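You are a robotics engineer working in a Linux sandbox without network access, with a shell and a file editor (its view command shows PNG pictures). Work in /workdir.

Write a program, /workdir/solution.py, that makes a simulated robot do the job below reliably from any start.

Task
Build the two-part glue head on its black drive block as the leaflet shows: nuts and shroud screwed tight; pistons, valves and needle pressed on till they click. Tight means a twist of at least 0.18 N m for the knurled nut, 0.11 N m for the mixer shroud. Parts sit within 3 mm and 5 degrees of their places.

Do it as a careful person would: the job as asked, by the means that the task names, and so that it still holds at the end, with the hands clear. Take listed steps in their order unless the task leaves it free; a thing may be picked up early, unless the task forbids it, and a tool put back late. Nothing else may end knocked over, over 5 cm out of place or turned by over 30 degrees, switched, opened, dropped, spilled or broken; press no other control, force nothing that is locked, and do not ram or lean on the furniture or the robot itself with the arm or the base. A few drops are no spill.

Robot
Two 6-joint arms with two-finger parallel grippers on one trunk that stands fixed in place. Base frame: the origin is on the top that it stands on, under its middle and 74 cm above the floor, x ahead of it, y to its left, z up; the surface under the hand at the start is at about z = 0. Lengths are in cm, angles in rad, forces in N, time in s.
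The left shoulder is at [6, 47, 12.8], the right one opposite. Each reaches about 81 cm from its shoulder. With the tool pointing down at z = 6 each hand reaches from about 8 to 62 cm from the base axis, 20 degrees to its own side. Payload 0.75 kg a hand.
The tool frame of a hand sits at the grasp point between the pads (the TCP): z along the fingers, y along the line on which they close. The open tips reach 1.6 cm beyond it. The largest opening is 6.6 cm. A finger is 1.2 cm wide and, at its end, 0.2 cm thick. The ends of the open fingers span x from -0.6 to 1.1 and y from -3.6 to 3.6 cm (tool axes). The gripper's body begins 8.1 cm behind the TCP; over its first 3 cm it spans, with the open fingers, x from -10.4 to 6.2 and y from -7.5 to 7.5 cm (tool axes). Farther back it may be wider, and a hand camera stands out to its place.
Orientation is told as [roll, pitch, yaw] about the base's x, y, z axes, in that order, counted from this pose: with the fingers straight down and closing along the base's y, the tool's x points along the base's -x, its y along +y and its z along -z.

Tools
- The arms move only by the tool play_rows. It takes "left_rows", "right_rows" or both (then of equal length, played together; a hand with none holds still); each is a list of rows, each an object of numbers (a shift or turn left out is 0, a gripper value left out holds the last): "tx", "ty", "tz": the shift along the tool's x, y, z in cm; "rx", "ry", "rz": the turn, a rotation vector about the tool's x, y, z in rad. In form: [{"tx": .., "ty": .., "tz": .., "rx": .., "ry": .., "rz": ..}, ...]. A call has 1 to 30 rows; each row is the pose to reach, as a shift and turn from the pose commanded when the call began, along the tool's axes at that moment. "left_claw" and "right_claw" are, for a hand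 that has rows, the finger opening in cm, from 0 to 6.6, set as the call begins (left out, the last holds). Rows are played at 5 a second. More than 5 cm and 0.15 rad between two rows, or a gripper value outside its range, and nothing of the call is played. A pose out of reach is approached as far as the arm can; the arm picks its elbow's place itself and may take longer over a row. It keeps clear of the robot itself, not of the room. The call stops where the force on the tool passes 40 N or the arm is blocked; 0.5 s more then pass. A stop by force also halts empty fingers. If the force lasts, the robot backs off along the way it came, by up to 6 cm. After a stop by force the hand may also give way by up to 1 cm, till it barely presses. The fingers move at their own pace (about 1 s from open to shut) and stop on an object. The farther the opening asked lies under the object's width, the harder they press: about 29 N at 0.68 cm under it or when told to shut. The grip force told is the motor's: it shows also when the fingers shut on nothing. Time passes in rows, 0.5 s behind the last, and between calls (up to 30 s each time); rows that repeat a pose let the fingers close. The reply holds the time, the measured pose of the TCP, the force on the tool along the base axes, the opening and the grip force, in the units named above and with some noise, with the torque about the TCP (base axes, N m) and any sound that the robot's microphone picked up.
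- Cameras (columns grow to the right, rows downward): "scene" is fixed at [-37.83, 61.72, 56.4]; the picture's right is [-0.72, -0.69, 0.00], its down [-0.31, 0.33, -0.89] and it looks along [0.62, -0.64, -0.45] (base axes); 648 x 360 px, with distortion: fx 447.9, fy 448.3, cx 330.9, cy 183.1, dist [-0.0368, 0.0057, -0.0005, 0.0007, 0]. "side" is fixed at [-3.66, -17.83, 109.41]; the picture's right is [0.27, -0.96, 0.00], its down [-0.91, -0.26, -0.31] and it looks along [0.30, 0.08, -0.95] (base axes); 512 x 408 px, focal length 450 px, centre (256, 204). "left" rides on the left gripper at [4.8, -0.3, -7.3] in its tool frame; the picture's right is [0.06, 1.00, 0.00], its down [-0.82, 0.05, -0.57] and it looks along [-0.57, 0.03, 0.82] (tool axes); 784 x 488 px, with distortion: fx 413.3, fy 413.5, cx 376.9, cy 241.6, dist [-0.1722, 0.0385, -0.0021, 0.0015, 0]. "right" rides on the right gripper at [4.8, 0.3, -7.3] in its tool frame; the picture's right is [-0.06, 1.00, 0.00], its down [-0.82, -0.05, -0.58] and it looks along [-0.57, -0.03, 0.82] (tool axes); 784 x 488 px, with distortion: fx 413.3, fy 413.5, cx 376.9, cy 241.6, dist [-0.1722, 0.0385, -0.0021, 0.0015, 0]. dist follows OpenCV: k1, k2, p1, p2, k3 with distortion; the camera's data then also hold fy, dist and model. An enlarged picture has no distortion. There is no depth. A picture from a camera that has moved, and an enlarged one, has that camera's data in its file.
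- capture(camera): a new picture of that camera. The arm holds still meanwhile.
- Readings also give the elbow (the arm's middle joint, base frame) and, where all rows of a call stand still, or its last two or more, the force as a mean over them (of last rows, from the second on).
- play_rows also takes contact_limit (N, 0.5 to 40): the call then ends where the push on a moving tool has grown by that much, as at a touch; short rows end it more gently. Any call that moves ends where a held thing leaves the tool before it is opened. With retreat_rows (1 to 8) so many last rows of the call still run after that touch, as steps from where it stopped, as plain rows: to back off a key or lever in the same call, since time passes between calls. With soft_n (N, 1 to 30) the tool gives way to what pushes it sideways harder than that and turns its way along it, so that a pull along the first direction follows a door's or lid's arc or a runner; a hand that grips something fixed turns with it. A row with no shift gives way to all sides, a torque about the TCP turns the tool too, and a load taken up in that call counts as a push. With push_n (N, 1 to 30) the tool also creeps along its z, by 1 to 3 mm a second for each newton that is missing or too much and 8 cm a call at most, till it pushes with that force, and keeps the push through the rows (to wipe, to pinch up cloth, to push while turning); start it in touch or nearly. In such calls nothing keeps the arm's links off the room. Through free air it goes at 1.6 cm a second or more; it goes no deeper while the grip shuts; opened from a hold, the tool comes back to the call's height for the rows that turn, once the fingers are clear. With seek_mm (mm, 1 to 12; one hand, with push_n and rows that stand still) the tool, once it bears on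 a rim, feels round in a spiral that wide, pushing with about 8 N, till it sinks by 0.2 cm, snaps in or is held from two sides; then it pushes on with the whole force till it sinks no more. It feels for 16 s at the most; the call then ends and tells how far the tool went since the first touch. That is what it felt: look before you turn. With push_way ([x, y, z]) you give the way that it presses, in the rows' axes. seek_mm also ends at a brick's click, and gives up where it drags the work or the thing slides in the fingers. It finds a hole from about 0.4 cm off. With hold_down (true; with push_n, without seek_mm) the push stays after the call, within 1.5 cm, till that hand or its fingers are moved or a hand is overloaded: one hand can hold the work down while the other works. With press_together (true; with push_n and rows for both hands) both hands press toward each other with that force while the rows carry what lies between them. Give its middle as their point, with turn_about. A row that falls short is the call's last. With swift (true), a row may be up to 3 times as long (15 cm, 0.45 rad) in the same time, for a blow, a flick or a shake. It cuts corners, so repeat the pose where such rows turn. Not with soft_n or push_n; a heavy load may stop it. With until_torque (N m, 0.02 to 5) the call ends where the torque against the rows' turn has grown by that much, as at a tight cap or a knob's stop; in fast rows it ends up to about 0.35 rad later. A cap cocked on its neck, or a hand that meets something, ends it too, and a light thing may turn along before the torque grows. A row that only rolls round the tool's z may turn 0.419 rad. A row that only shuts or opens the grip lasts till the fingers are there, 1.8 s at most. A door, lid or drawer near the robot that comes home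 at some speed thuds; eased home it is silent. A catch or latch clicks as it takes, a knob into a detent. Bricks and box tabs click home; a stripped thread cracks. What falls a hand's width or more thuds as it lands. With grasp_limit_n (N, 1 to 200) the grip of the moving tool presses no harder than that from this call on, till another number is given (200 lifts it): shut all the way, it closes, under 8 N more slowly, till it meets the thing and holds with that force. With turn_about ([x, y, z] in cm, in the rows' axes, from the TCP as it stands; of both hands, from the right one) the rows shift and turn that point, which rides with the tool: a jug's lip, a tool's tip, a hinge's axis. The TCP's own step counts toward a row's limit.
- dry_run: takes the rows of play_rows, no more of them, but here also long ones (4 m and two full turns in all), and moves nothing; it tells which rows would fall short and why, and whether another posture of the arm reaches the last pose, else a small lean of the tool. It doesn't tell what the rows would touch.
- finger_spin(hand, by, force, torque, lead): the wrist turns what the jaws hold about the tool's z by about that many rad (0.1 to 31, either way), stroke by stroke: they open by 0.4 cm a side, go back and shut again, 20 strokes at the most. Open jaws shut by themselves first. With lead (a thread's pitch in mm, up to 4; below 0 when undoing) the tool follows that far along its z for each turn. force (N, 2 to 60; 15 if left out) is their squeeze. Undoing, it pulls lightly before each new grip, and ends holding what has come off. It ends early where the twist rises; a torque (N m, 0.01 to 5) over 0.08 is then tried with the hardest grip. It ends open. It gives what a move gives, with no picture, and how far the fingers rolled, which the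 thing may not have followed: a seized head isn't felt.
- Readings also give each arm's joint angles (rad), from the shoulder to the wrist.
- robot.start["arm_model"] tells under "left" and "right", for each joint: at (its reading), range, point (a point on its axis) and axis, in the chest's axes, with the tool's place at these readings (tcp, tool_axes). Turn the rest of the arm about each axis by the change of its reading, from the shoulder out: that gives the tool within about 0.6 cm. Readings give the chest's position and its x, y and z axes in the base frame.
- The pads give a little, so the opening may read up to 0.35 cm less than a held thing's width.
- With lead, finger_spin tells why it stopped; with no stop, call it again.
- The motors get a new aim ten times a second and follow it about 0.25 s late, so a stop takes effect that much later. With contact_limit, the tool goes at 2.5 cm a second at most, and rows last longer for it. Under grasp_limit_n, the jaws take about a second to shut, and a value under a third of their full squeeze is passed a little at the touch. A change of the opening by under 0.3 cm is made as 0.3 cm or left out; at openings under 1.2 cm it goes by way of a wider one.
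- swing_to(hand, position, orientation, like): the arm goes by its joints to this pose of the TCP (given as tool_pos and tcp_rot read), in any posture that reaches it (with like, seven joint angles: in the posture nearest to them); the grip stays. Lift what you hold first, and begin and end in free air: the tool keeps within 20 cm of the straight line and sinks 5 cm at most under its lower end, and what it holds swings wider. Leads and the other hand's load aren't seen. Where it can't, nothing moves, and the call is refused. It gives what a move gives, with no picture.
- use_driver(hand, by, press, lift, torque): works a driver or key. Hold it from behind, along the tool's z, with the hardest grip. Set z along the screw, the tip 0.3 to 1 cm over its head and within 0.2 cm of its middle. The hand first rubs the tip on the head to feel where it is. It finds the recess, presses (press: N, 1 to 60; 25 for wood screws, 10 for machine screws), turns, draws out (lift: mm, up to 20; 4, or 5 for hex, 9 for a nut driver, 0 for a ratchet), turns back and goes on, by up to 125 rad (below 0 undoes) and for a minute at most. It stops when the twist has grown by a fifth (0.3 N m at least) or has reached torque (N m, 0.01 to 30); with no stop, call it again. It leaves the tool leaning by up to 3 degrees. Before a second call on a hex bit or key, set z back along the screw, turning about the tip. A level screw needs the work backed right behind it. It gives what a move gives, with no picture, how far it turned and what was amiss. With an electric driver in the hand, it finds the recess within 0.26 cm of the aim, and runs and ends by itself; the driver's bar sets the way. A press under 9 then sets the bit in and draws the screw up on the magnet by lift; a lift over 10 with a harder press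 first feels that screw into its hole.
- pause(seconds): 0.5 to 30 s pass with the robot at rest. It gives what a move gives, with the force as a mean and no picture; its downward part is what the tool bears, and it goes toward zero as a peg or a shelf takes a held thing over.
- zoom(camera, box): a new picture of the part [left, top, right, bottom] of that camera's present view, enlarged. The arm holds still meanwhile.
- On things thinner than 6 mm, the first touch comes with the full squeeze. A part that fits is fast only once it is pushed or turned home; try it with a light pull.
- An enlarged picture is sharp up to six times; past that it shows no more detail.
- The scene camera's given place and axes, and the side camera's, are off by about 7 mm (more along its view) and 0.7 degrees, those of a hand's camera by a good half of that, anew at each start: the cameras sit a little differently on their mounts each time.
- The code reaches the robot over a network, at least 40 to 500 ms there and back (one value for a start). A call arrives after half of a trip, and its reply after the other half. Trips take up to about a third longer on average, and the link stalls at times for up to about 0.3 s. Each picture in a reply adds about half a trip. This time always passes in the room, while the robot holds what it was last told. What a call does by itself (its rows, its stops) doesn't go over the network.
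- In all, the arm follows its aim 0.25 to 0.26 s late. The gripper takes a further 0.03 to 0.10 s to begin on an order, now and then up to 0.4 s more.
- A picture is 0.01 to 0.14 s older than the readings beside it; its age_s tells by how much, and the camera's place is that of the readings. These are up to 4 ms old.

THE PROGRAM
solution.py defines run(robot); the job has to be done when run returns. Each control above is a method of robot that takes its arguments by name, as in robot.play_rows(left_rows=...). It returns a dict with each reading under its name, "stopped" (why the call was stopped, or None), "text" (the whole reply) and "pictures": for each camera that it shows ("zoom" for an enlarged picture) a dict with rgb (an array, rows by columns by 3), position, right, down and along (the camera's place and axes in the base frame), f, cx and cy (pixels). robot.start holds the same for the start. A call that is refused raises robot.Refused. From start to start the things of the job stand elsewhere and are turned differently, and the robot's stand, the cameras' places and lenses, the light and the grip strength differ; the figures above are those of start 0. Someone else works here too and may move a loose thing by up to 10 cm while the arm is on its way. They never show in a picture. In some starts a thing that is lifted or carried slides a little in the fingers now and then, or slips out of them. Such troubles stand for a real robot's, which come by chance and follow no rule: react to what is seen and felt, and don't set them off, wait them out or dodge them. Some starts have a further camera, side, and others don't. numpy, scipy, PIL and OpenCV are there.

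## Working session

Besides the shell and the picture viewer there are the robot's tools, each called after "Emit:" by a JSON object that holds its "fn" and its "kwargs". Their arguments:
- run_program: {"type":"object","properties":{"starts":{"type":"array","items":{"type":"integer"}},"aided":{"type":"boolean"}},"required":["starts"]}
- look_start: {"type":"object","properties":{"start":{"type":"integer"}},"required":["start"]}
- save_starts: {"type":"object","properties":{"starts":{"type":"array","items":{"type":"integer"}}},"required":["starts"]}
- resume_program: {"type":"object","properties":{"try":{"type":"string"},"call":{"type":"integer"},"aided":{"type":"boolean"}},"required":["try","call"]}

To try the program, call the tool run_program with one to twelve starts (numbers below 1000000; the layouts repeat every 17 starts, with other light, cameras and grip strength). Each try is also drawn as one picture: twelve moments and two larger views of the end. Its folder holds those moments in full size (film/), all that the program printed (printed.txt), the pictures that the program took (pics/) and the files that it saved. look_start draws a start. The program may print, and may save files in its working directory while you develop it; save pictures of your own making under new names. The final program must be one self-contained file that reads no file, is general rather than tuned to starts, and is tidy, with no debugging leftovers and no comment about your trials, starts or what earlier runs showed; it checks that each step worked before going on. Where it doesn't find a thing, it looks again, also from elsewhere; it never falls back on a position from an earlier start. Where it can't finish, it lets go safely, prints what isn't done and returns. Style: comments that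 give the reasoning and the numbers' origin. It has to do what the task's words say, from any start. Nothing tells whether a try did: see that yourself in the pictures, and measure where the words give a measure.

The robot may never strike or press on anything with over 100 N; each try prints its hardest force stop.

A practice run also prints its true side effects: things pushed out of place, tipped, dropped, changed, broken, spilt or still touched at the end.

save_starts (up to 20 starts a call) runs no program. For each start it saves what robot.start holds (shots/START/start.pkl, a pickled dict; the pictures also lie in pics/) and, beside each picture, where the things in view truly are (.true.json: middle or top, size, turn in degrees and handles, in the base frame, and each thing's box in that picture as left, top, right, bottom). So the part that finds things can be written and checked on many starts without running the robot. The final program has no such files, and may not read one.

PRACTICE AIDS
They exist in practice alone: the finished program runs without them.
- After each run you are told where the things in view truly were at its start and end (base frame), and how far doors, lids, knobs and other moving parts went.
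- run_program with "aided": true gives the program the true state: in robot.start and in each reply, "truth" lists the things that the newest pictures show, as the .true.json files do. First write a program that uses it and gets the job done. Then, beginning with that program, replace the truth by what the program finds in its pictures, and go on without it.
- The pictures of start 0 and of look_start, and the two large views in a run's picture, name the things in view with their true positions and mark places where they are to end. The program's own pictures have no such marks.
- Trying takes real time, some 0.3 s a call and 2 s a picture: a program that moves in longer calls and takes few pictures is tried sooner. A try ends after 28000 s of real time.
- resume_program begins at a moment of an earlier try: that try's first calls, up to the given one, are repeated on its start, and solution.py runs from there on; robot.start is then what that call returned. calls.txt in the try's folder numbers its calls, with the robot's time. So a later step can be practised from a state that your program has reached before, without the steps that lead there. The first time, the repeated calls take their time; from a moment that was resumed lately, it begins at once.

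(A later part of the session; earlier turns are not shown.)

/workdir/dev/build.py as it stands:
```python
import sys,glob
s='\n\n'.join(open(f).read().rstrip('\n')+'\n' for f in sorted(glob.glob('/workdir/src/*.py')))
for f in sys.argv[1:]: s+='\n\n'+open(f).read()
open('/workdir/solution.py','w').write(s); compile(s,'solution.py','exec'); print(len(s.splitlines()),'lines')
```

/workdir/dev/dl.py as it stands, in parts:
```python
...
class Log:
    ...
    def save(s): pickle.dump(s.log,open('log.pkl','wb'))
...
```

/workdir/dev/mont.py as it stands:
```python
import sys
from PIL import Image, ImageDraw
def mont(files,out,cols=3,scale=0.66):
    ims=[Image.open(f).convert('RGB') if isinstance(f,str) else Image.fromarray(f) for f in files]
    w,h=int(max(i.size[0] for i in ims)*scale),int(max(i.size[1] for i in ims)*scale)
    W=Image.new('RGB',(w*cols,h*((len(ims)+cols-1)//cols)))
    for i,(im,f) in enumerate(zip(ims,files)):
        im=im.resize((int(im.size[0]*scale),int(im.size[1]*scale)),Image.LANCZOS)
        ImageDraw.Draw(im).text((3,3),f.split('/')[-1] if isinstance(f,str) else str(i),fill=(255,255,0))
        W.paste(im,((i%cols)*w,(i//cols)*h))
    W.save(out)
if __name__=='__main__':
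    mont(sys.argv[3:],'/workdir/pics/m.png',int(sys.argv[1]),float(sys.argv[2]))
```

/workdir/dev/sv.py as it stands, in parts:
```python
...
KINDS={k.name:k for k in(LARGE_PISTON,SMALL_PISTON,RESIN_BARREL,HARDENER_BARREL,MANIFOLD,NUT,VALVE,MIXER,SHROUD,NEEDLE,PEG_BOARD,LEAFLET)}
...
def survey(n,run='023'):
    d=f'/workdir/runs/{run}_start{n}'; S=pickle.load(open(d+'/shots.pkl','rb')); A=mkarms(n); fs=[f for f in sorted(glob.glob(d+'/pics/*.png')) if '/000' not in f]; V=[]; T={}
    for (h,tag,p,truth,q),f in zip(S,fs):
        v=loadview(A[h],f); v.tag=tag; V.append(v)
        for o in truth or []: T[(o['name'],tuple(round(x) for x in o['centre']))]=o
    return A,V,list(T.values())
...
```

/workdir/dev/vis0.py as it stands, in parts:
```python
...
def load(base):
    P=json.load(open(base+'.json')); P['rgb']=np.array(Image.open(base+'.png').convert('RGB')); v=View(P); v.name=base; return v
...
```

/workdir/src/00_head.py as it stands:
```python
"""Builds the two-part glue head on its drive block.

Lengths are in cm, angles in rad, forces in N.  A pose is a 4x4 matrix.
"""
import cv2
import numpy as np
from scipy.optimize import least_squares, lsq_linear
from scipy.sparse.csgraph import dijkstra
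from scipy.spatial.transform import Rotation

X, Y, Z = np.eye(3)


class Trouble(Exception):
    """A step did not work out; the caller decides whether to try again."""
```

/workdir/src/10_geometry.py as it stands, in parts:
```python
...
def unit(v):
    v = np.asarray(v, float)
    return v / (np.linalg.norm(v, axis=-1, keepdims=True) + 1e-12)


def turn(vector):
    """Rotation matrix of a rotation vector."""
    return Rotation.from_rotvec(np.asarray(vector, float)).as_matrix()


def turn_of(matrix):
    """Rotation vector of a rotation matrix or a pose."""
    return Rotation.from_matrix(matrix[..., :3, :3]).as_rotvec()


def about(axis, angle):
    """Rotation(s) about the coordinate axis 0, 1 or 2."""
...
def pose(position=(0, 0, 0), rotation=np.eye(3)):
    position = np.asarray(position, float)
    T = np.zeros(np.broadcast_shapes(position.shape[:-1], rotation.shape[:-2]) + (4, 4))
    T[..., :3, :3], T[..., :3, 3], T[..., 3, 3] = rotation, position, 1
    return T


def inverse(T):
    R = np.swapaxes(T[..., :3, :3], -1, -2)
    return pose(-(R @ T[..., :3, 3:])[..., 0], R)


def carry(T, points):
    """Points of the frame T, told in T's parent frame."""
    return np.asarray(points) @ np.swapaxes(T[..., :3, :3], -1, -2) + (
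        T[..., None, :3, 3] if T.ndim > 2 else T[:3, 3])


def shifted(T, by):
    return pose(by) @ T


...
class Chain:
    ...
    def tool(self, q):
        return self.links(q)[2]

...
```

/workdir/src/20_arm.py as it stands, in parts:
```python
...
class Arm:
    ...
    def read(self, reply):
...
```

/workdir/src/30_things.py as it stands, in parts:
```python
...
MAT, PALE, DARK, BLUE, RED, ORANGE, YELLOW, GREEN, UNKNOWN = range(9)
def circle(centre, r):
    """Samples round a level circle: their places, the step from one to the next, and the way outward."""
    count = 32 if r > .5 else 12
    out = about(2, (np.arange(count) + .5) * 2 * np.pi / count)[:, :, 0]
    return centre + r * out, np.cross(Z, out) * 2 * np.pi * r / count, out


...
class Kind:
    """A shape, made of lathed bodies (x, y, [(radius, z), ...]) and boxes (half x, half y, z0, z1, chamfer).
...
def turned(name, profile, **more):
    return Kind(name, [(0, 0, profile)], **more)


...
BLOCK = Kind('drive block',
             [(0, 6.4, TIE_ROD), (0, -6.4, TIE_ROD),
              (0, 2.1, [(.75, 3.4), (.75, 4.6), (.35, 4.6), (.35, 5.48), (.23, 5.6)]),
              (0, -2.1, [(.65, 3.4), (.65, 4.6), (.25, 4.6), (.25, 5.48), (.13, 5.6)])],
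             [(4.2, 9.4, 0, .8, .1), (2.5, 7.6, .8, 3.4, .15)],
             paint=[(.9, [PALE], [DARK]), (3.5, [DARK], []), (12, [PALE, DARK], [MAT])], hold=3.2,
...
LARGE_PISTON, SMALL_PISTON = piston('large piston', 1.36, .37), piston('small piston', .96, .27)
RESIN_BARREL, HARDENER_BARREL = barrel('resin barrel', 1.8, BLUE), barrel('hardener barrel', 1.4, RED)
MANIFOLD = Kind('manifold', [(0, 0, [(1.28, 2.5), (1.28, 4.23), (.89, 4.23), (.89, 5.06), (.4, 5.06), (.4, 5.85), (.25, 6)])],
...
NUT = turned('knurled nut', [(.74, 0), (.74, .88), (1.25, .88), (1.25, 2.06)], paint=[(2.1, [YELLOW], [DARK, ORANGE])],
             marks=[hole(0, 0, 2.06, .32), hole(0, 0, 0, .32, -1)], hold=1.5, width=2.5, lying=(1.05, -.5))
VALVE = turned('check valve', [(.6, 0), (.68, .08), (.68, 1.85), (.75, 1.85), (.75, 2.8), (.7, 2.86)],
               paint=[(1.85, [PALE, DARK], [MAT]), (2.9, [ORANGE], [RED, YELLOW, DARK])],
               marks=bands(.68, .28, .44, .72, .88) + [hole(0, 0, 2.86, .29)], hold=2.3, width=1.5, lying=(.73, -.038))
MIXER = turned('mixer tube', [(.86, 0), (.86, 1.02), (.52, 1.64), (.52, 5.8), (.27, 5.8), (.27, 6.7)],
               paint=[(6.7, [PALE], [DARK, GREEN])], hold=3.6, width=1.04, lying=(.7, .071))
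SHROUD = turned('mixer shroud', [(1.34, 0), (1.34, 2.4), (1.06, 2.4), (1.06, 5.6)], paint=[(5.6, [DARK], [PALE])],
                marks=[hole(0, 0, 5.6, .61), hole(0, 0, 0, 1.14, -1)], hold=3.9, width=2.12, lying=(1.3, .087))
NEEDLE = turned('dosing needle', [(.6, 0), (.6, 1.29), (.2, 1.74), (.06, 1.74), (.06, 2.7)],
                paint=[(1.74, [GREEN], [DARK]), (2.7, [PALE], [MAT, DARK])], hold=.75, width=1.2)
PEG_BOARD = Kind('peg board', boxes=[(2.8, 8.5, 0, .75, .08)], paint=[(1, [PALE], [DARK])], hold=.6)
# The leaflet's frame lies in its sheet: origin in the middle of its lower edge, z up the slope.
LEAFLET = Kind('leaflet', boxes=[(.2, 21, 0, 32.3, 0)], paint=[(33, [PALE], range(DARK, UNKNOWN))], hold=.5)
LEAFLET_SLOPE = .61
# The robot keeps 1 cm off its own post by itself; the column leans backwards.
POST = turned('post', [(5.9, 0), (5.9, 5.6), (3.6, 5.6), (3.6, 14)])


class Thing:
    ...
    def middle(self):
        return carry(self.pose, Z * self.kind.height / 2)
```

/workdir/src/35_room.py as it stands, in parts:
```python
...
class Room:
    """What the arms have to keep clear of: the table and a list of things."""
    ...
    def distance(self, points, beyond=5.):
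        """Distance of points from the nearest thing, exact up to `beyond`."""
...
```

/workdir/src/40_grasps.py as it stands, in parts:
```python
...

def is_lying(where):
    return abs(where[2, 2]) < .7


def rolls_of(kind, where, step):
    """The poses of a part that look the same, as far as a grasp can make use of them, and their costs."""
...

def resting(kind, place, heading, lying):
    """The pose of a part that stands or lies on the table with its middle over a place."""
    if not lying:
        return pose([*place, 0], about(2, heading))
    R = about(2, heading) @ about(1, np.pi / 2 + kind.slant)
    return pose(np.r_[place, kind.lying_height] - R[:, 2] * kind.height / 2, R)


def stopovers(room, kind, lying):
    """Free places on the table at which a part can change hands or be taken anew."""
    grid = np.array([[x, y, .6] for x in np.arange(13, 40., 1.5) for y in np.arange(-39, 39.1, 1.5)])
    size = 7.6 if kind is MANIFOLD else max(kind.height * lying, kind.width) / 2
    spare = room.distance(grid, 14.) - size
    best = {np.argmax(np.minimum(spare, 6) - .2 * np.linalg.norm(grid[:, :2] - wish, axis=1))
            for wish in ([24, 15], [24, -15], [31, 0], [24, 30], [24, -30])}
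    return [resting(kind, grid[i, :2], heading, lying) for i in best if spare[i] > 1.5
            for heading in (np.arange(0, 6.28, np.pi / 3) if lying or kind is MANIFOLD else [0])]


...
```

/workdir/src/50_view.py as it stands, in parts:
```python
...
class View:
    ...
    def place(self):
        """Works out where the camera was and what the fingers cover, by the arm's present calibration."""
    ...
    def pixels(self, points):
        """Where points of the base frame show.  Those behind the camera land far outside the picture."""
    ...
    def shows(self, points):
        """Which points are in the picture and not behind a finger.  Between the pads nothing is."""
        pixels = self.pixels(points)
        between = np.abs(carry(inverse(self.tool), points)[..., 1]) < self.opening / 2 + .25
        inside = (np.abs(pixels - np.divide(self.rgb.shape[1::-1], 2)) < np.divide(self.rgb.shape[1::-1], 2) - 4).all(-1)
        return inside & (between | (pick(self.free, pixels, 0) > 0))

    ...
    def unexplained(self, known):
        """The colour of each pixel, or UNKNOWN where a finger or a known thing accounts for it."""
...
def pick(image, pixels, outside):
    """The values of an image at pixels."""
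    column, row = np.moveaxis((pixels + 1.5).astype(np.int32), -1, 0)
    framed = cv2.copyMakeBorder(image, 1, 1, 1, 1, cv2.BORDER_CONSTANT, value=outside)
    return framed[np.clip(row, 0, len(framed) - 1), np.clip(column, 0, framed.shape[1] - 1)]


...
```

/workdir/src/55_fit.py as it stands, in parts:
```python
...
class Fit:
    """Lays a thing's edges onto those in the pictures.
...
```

View /workdir/pics/m.png

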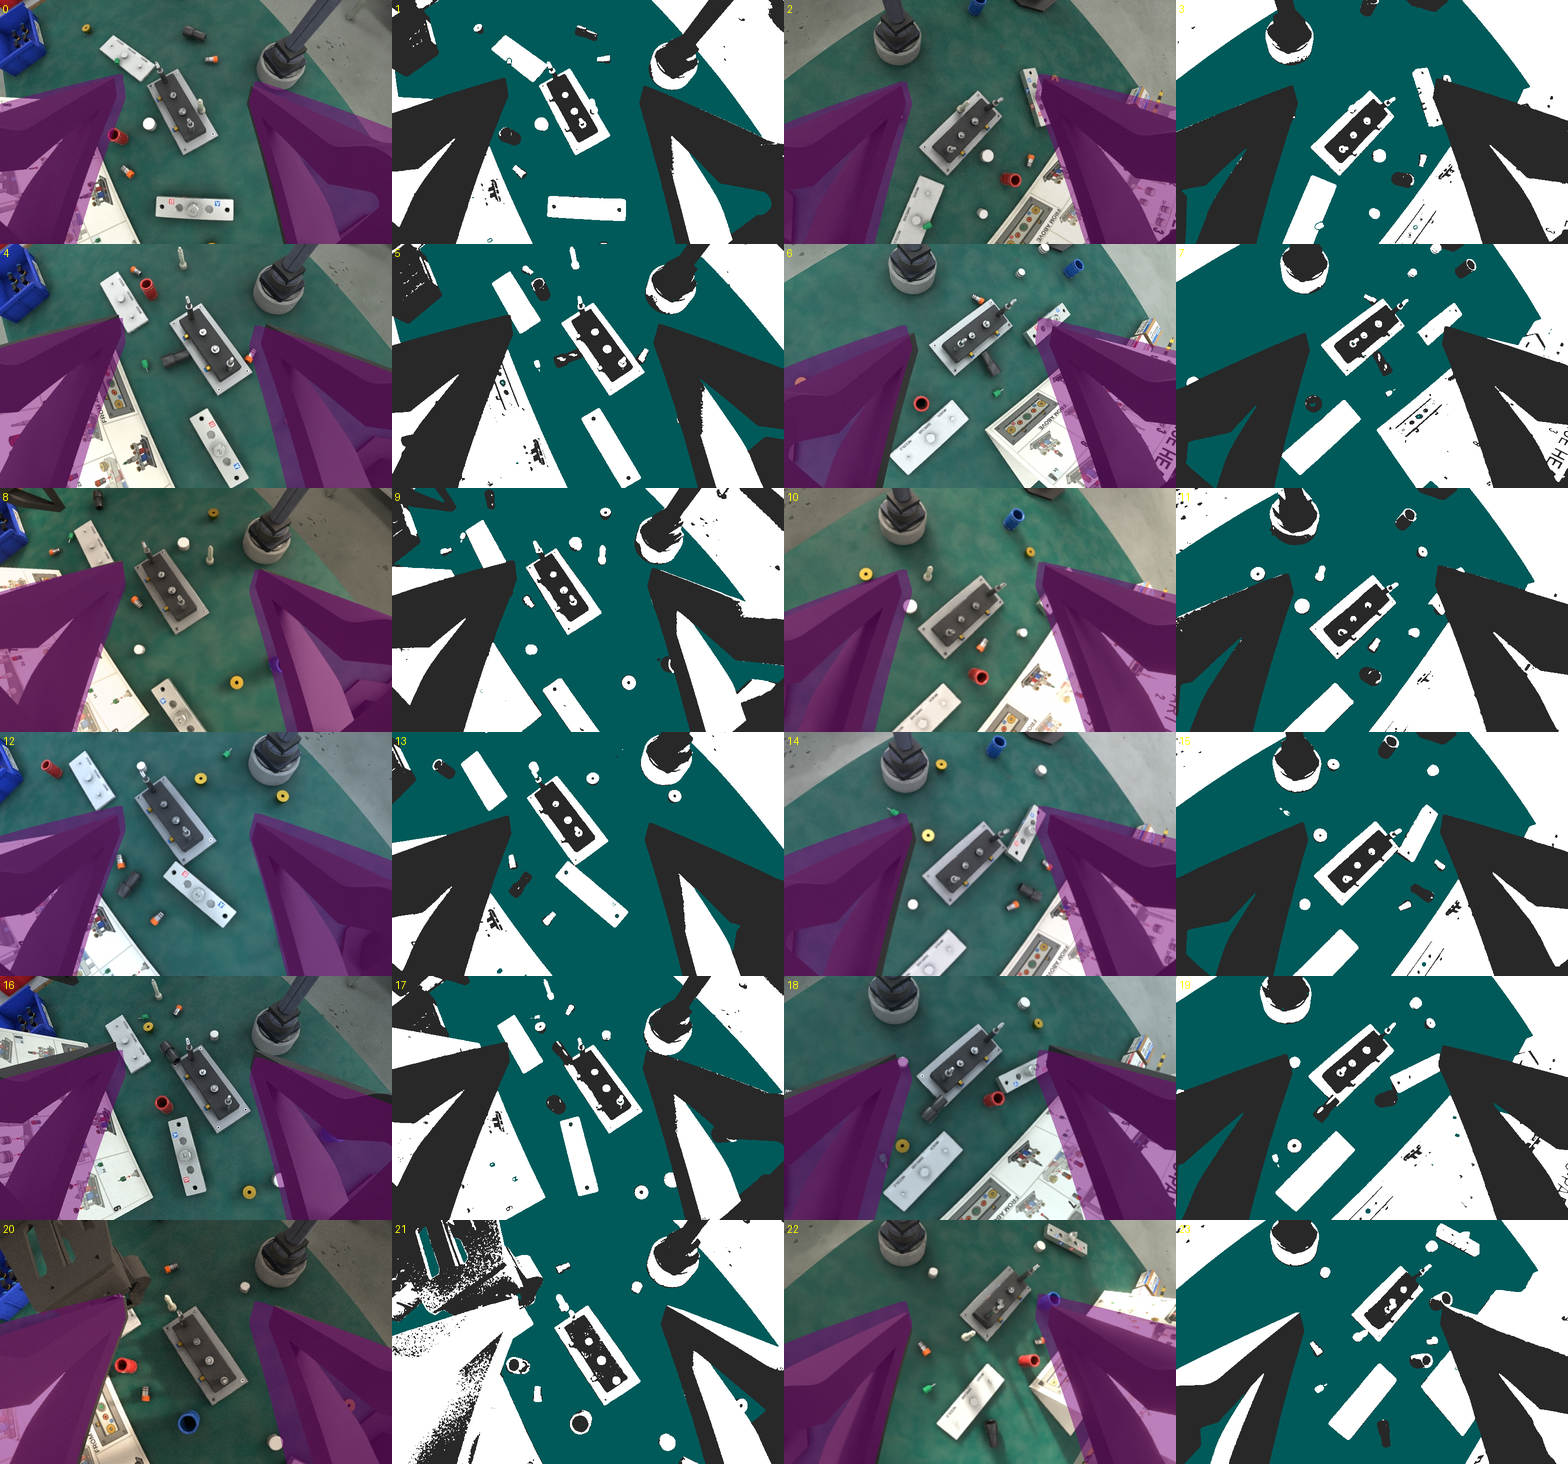

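```bash
cd /workdir; python3 - <<'E'
s=open('src/30_things.py').read()
s=s.replace("""LEAFLET = Kind('leaflet', boxes=[(.2, 21, 0, 32.3, 0)], paint=[(33, [PALE], range(DARK, UNKNOWN))], hold=.5)
LEAFLET_SLOPE = .61
""","""LEAFLET = Kind('leaflet', boxes=[(.2, 21, 0, 32.3, 0)], paint=[(33, [PALE], range(DARK, UNKNOWN))], hold=2.,
               lying=(13.24, -.96))
""")
s=s.replace("""POST = turned('post', [(5.9, 0), (5.9, 5.6), (3.6, 5.6), (3.6, 14)])
""","""POST = turned('post', [(5.9, 0), (5.9, 5.6), (3.6, 5.6), (3.6, 14)])
STAND = turned('stand of an arm', [(10.5, 0), (10.5, 1.5), (6, 1.5), (6, 13)])
""")
s+='''

STANDING, LYING, UPSIDE_DOWN = range(3)


def resting(kind, place, heading, attitude):
    """The pose of a thing that rests on the table with its middle over a place."""
    R = about(2, heading) @ about(1, (0, np.pi / 2 + kind.slant, np.pi)[attitude])
    return pose(np.r_[place, kind.lying_height if attitude == LYING else kind.height / 2] - R[:, 2] * kind.height / 2, R)


def is_lying(where):
    return abs(where[2, 2]) < .85
'''
open('src/30_things.py','w').write(s)
s=open('src/40_grasps.py').read()
i=s.index('def resting('); j=s.index('def stopovers(')
s=s[:i]+s[j:]
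s=s.replace('''def is_lying(where):
    return abs(where[2, 2]) < .7


''','')
open('src/40_grasps.py','w').write(s)
E
cat > src/56_find.py <<'E'
# ---------------------------------------------------------------- finding a thing

@functools.lru_cache(maxsize=None)
def template(kind, attitude):
    """Points just under a resting thing's top and on the table round it, and what each colour counts there.

    Gives the thing's pose too; its hold lies over the origin.
    """
    rest = resting(kind, [0, 0], 0, attitude)
    rest = shifted(rest, carry(rest, Z * kind.hold) * [-1, -1, 0])
    solid, rims = Room([Thing(kind, rest, 0)]), carry(rest, kind.rims[:, 0])
    random = np.random.default_rng(0)
    inside = random.uniform(rims.min(0), rims.max(0), (20000, 3))
    inside = inside[(solid.distance(inside) < -.12) & (solid.distance(inside + .45 * Z) > -.12)][:40]
    ground = random.uniform(rims.min(0) - 2, rims.max(0) + 2, (1500, 3)) * [1, 1, 0]
    off = solid.distance(ground[:, None] + np.outer(np.linspace(0, rims[:, 2].max(), 25), Z)).min(1)
    ground = ground[np.abs(off - .45 - .03 * kind.radius) < .25][:24]
    counts = np.zeros((len(inside) + len(ground), UNKNOWN + 1), np.float32)
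    for row, height in zip(counts, carry(inverse(rest), inside)[:, 2]):
        _, own, allowed = next(coat for coat in kind.paint if height <= coat[0])
        row[:UNKNOWN], row[list(allowed)], row[own] = -1, 0, 1
    counts[len(inside):, MAT] = 1
    counts[len(inside):, [colour for _, own, _ in kind.paint for colour in own]] = -1
    return rest, np.r_[inside, ground], counts


def colour_scores(kind, attitude, places, views, colours):
    """How well the colours in the views fit the template at each of these places (level poses), up to 1."""
    _, points, counts = template(kind, attitude)
    points = carry(places.astype(np.float32), points.astype(np.float32))
    total, known = np.zeros(len(places)), np.zeros(len(places))
    for view, image in zip(views, colours):
        near = (np.abs(view.pixels(places[:, :3, 3]) - view.centre) < view.centre + 20 * kind.radius).all(1)
        seen = pick(image, view.pixels(points[near]), UNKNOWN)
        total[near] += counts[np.arange(len(counts)), seen].sum(1)
        known[near] += (seen != UNKNOWN).sum(1)
    return total / (known + .25 * len(counts))


def floor_under(places, known):
    """The height of the table, or of the flat top of a known thing, at these places."""
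    heights = np.zeros(len(places))
    for thing in known:
        if thing.pose[2, 2] > .99:
            local = np.abs(carry(inverse(thing.pose), places * [1, 1, 0]))
            for hx, hy, _, top, _ in thing.kind.boxes:
                heights = np.maximum(heights, (local[:, 0] < hx) * (local[:, 1] < hy) * (top + thing.pose[2, 3]))
    return heights


def guesses(kind, attitude, views, colours, known, count):
    """The resting poses that fit the colours best, no two alike."""
    rest, points, _ = template(kind, attitude)
    step, hold = max(.3, .06 * kind.radius), carry(rest, Z * kind.hold)
    cells = np.mgrid[-4:54:step, -56:56:step, :1].reshape(3, -1).T
    cells[:, 2] = floor_under(cells, known)
    # Only where the hold shows about its own colour in most views is it worth trying the whole template.
    own = next(coat for coat in kind.paint if kind.hold <= coat[0])[1]
    votes = np.zeros(len(cells))
    for view, image in zip(views, colours):
        size = int(max(kind.width, .5) * .6 * view.focal[0] / view.pose[2, 3]) | 1
        vote = np.where(cv2.dilate(np.isin(image, own).astype(np.uint8), np.ones((size, size))), 2, image == UNKNOWN)
        votes += pick(vote.astype(np.uint8), view.pixels((cells + hold).astype(np.float32)), 1) - 1.
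    cells = cells[np.argsort(-votes)[:min((votes > 0).sum(), 2500)]]
    cells = cells[Room(known).distance(cells + hold) > 0]
    turns = min(int(5 * np.hypot(*points[:, :2].T).max() / step), 72) if attitude == LYING or kind.boxes else 1
    if not len(cells):
        return []
    places = pose(cells[:, None], about(2, np.arange(turns) * 2 * np.pi / turns)).reshape(-1, 4, 4)
    scores = np.concatenate([colour_scores(kind, attitude, part, views, colours)
                             for part in np.array_split(places, 1 + len(places) // 2000)])
    best = np.argsort(-scores)[:3000]
    places, found = places[best[scores[best] > .6 * scores.max()]], []
    while len(places) and len(found) < count:
        found.append(places[0] @ rest)
        apart = np.linalg.norm(carry(places, points[:12]) - carry(places[0], points[:12]), axis=2).max(1)
        places = places[apart > .6 + .2 * kind.radius]
    return found


def lettering(thing, views):
    """From 1 if the views show the blue A and the red B where the pose has them, to -1 if swapped."""
    votes = [0]
    for view in views:
        for points, normal, sign in thing.kind.labels:
            points = carry(thing.pose, points)
            if unit(view.pose[:3, 3] - points[0]) @ thing.pose[:3, :3] @ normal > .25:
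                seen = pick(view.unexplained([]), view.pixels(points), UNKNOWN)
                votes += list(sign * ((seen == BLUE) * 1. - (seen == RED))[seen != UNKNOWN])
    return np.mean(votes)
E
sed -i 's/^import cv2$/import functools\n\nimport cv2/' src/00_head.py
cat > src/58_calibrate.py <<'E'
# ---------------------------------------------------------------- calibration
# The hands lie degrees from where they are read, because each joint's reading is off by a fixed
# amount.  The bolted block, seen from many sides, tells these offsets and how the cameras sit.

def calibrate(block, sightings):
    """Sets the arms' offsets and mounts, and the block's pose, from pairs of a view and a fit in its frame."""
    arms = list({view.arm: 0 for view, _ in sightings})
    seen = inverse(np.array([inverse(fit.frame) @ fit.pose for _, fit in sightings]))
    # A fit is half as good as its edges claim; the arm repeats its model to 0.4 mm and 2 mrad.
    roots = np.array([np.linalg.cholesky(np.linalg.inv(4 * np.linalg.inv(fit.information + np.eye(6))
                                                       + np.diag(np.repeat([.04, .002], 3) ** 2))) for _, fit in sightings])
    q = np.array([view.q for view, _ in sightings])
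    owner = np.array([arms.index(view.arm) for view, _ in sightings])
    usual = np.tile(np.repeat([.03, .25, .005], [6, 3, 3]), len(arms))   # sizes of offsets and mount errors

    def apply(x):
        block.pose = pose([x[0], x[1], 0], about(2, x[2]))
        for arm, own in zip(arms, (x[3:] * usual).reshape(-1, 12)):
            arm.offsets, arm.mount = own[:6], arm.told_mount @ pose(own[6:9], turn(own[9:]))

    def misfits(x):
        apply(x)
        cameras = np.empty_like(seen)
        for i, arm in enumerate(arms):
            cameras[owner == i] = arm.tool(q[owner == i]) @ arm.mount
        left = inverse(cameras) @ block.pose @ seen
        return np.einsum('ij,ijk->ik', np.c_[left[:, :3, 3], turn_of(left)], roots)

    x = np.r_[block.pose[:2, 3], turn_of(block.pose)[2], np.zeros(len(usual))]
    trust = np.ones((len(sightings), 1))
    for _ in range(4):   # a view whose fit went astray counts less each time
        x = least_squares(lambda x: np.r_[(trust * misfits(x)).ravel(), x[3:]], x, method='lm').x
        sizes = np.linalg.norm(misfits(x), axis=1)
        trust = 1 / np.hypot(1, (sizes[:, None] / max(4, 1.5 * np.median(sizes))) ** 2)
    return sizes
E
cat > dev/caltest.py <<'E'
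from sv import *
def sight(block,v,play): return Fit(block,[v],v.pose,play)
def cal(n,show=False):
    A,V,T=survey(n); S=[]; block=None; log=''
    for h,a in A.items():
        v=[v for v in V if v.arm is a and v.tag=='first'][0]; v.place()
        G=guesses(BLOCK,STANDING,[v],[v.unexplained([])],[],6); G=[g for g in G if g[0,0]>0]
        F=[Fit(Thing(BLOCK,g),[v],pose(carry(g,Z*2),v.pose[:3,:3]),[.4,.4,1.5,.05,.05,.05],starts=32) for g in G]
        f=max(F,key=lambda f:f.quality*f.amount**.5); b=Thing(BLOCK,f.pose); f=Fit(b,[v],v.pose,[.2,.2,.5,.005,.005,.01]); log+=' %s first q%.2f a%.0f |'%(h[0],f.quality,f.amount)
        block=block or b; S.append((v,f)); calibrate(block,S)
        for v in [v for v in V if v.arm is a and v.tag=='cal']:
            v.place(); k=1/(1+.5*(sum(w.arm is a for w,_ in S)-1))
            f=Fit(block,[v],v.pose,np.array([.6,.6,.6,.025,.025,.025])*k,starts=48); log+=' %.2f'%f.quality
            if f.quality>.45: S.append((v,f)); calibrate(block,S)
    for r in range(2):
        S=[]
        for v in V:
            v.place(); f=Fit(block,[v],v.pose,[.15,.15,.15,.005,.005,.005])
            if f.amount>25 and f.quality>.45: S.append((v,f))
        sz=calibrate(block,S)
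    for v in V: v.place()
    return A,V,T,block,S,sz,log
if __name__=='__main__':
    out={}
    for n in map(int,sys.argv[1:]):
        t=time.time(); A,V,T,block,S,sz,log=cal(n); print(n,'%.1fs'%(time.time()-t),log,'\n  block',block.pose[:2,3],'%.2f'%np.degrees(turn_of(block.pose)[2]),'n',len(S),'q %.2f'%np.mean([f.quality for _,f in S]),'misfit',np.sort(sz)[[len(sz)//2,-2,-1]],flush=True)
        pickle.dump(({h:(a.offsets,a.mount) for h,a in A.items()},block.pose),open(f'/workdir/dev/cal/{n}.pkl','wb'))
E
mkdir -p dev/cal; python3 dev/build.py; cd dev; python3 caltest.py 0 1 2 3 4 5 6 7 8 9 10 11
```

```text
1081 lines
0 4.0s  l first q0.70 a211 | 0.61 0.56 0.61 0.60 0.56 0.63 r first q0.71 a196 | 0.64 0.62 0.60 0.62 0.53 0.67 
  block [25.24 -3.18] -0.79 n 22 q 0.61 misfit [2.43 3.58 4.42]
1 3.4s  l first q0.80 a222 | 0.66 0.65 0.67 0.60 0.64 0.67 r first q0.68 a191 | 0.66 0.65 0.65 0.65 0.64 0.66 
  block [25.14  6.96] -0.22 n 20 q 0.66 misfit [1.16 2.5  2.7 ]
2 3.5s  l first q0.74 a193 | 0.62 0.62 0.70 0.55 0.61 0.63 r first q0.75 a211 | 0.66 0.71 0.68 0.71 0.73 0.69 
  block [19.17  2.15] -0.42 n 22 q 0.64 misfit [1.38 1.97 1.98]
3 4.1s  l first q0.72 a209 | 0.63 0.55 0.58 0.59 0.57 0.61 r first q0.67 a183 | 0.61 0.61 0.60 0.55 0.65 0.58 
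  block [24.8  -2.89] 0.82 n 23 q 0.60 misfit [1.22 2.5  2.73]
4 4.5s  l first q0.67 a213 | 0.61 0.53 0.57 0.57 0.53 0.56 r first q0.64 a199 | 0.58 0.56 0.54 0.55 0.51 0.59 
  block [23.94 -3.02] -0.05 n 23 q 0.57 misfit [1.69 2.98 3.16]
5 4.2s  l first q0.77 a218 | 0.66 0.63 0.62 0.63 0.59 0.65 r first q0.67 a188 | 0.71 0.63 0.64 0.63 0.63 0.65 
  block [24.44  6.42] -1.39 n 20 q 0.65 misfit [1.8  3.57 4.08]
6 4.4s  l first q0.59 a198 | 0.55 0.55 0.56 0.52 0.52 0.55 r first q0.78 a172 | 0.65 0.63 0.70 0.69 0.54 0.65 
  block [19.83 -8.04] 0.05 n 22 q 0.61 misfit [1.66 2.71 3.12]
7 4.4s  l first q0.65 a189 | 0.60 0.57 0.53 0.53 0.56 0.60 r first q0.71 a202 | 0.64 0.66 0.61 0.63 0.64 0.63 
  block [20.4   1.91] -0.33 n 23 q 0.60 misfit [1.57 2.57 2.77]
8 4.1s  l first q0.68 a225 | 0.61 0.58 0.59 0.60 0.56 0.57 r first q0.67 a199 | 0.56 0.58 0.56 0.58 0.48 0.63 
  block [24.31 -2.8 ] -0.05 n 22 q 0.59 misfit [1.26 2.04 3.02]
9 4.3s  l first q0.71 a185 | 0.63 0.59 0.59 0.65 0.58 0.71 r first q0.69 a220 | 0.59 0.61 0.59 0.61 0.56 0.61 
  block [19.62  1.93] 0.18 n 20 q 0.61 misfit [1.2  1.78 2.01]
10 4.5s  l first q0.71 a223 | 0.61 0.60 0.55 0.58 0.48 0.55 r first q0.61 a177 | 0.51 0.58 0.59 0.59 0.57 0.57 
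  block [24.99  7.34] 0.64 n 20 q 0.58 misfit [1.42 2.57 2.83]
11 4.5s  l first q0.70 a191 | 0.60 0.51 0.61 0.59 0.53 0.60 r first q0.45 a228 | 0.60 0.59 0.67 0.63 0.69 0.67 
  block [19.2  -3.15] 0.23 n 22 q 0.60 misfit [1.14 1.86 1.92]
```

```bash
cd /workdir/dev; cat >> sv.py <<'E'
def calibrated(n):
    A,V,T=survey(n); c,B=pickle.load(open(f'/workdir/dev/cal/{n}.pkl','rb'))
    for h,a in A.items(): a.offsets,a.mount=c[h]
    for v in V: v.place()
    return A,V,T,Thing(BLOCK,B)
def true_things(T):
    out=[]
    for o in T:
        if o['name'] in KINDS:
            k=KINDS[o['name']]; c=np.array(o['centre']); yaw=np.radians(o['yaw']); ly=o['tilt']>30 or k is LEAFLET
            P=resting(k,c[:2],yaw+np.pi if ly and k is not LEAFLET else yaw+np.pi/2,int(ly))
            if k not in(PEG_BOARD,LEAFLET): P[2,3]+=c[2]-carry(P,Z*k.height/2)[2] if c[2]-carry(P,Z*k.height/2)[2]>.2 else 0
            out.append(Thing(k,P))
    return out
E
cat > colstat.py <<'E'
from sv import *
D={}
for n in range(12):
    A,V,T,block=calibrated(n); th=true_things(T)
    for v in V:
        L=np.log(v.rgb+np.float32(10)); r,g,b=np.moveaxis(L,-1,0); mat=(g-r>.2)&(np.abs(g-b-.08)<.25)&(v.free>0); m=np.median(L[mat][::20],0)
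        def add(k,P):
            ok=v.shows(P)
            if ok.any(): p=v.pixels(P[ok]).round().astype(int); D.setdefault(k,[]).append(np.c_[L[p[:,1],p[:,0]]-m,np.full(len(p),n),np.tile(m,(len(p),1))])
        G=np.random.uniform([0,-45,0],[48,45,0],(300,3)); G=G[Room(th+[block,Thing(POST,pose())]).distance(G)>3]; G=G[(G[:,0]<38)&(np.hypot(G[:,0]-6,abs(G[:,1])-47)>14)]; add('mat',G)
        for t in th+[block]:
            if t.kind is LEAFLET or t.kind is SHROUD and 0: continue
            if t.kind is SHROUD: add('shroud',t.middle[None]+[0,0,.3]); continue
            if t.kind is BLOCK: add('black',carry(t.pose,[[1.3,y,3.4] for y in(-4,0,4)])); add('plate',carry(t.pose,[[x,8.6,.8] for x in(-2,0,2)])); continue
            if t.kind is NEEDLE or t.kind is VALVE or t.kind is NUT or t.kind.width in(3.6,2.8):
                f=Fit(t,[v],pose(t.middle),[.3,.3,.01,.01,.01,.3 if is_lying(t.pose) else .01],starts=8); P=f.pose
                if f.quality<.4: continue
            else: P=t.pose
            if t.kind is NUT: add('nut',carry(P,circle(Z*2.06,.8)[0][::8]))
            elif t.kind.width in(3.6,2.8): add(t.kind.name,carry(P,circle(Z*5,t.kind.width/2-.13)[0][::8])); add(t.kind.name,carry(P,[[0,0,2.]]))
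            else: add(t.kind.name,carry(P,[[0,0,t.kind.hold]]))
D={k:np.concatenate(v) for k,v in D.items()}; pickle.dump(D,open('col.pkl','wb'))
im=np.full((700,1400,3),30,np.uint8); C={'mat':(0,140,140),'shroud':(150,80,200),'black':(90,60,120),'plate':(160,160,160),'nut':(255,255,0),'resin barrel':(60,100,255),'hardener barrel':(255,0,0),'check valve':(255,150,0),'dosing needle':(0,255,0),'mixer tube':(255,190,220)}
for k,X in D.items():
    x=X[np.random.permutation(len(X))[:2500 if k=='mat' else 500]]; print(k,len(X),*[np.percentile(f,[5,50,95]) for f in(X[:,0]-X[:,1],X[:,2]-X[:,1],X[:,:3].mean(1))])
    for r,g,b in x[:,:3]:
        cv2.circle(im,(int(220+200*(r-g)),int(330-250*(b-g))),1,C.get(k,(255,255,255)),-1); cv2.circle(im,(int(920+200*(r-g)),int(400-250*(r+g+b)/3)),1,C.get(k,(255,255,255)),-1)
for a in np.arange(-1,2.1,.5):
    for o in(220,920): cv2.putText(im,'%.1f'%a,(int(o+200*a),690),0,.4,(255,255,255))
    cv2.putText(im,'%.1f'%a,(0,int(330-250*a)),0,.4,(255,255,255)); cv2.putText(im,'%.1f'%a,(730,int(400-250*a)),0,.4,(255,255,255))
Image.fromarray(im).save('../pics/m.png'); M=D['mat']; print(np.array([np.exp(np.median(M[M[:,3]==n][:,4:],0))-10 for n in range(12)]).round().T)
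E
python3 colstat.py
```

```text
mat 12254 [-0.13  0.01  0.13] [-0.02  0.    0.02] [-0.1   0.03  0.16]
manifold 130 [0.48 0.52 0.56] [0.01 0.03 0.06] [0.43 0.65 0.97]
check valve 286 [0.69 1.19 1.35] [-0.85 -0.54  0.  ] [-0.05  0.46  0.83]
mixer tube 156 [-0.02  0.45  0.54] [-0.09 -0.02  0.02] [-0.09  0.57  0.94]
plate 611 [0.48 0.52 0.56] [0.07 0.09 0.11] [-0.49  0.58  0.91]
shroud 135 [0.45 0.53 0.57] [0.06 0.09 0.11] [-0.42 -0.02  0.24]
resin barrel 453 [-0.25  0.07  0.22] [0.22 0.57 0.71] [-1.24  0.4   0.62]
large piston 136 [0.46 0.52 0.58] [0.03 0.06 0.11] [0.93 1.11 1.2 ]
small piston 153 [0.46 0.53 0.59] [0.01 0.05 0.12] [0.23 1.07 1.18]
dosing needle 113 [-0.58 -0.44 -0.19] [-0.34 -0.31 -0.26] [0.14 0.27 0.44]
black 662 [0.48 0.52 0.57] [0.07 0.09 0.12] [-0.21 -0.1   0.14]
hardener barrel 602 [0.87 1.39 1.71] [0.01 0.05 0.08] [-0.42  0.32  0.59]
nut 669 [0.53 0.72 0.76] [-0.87 -0.77 -0.39] [0.18 0.54 0.89]
peg board 139 [0.49 0.52 0.56] [0.06 0.07 0.09] [0.46 0.84 1.03]
[[ 50.  49.  54.  50.  57.  48.  46.  47.  50.  49.  46.  47.]
 [ 90.  89. 101.  85.  95.  86.  90.  92.  95.  94.  79.  85.]
 [ 81.  82.  94.  78.  80.  76.  85.  85.  96.  91.  69.  79.]]
```

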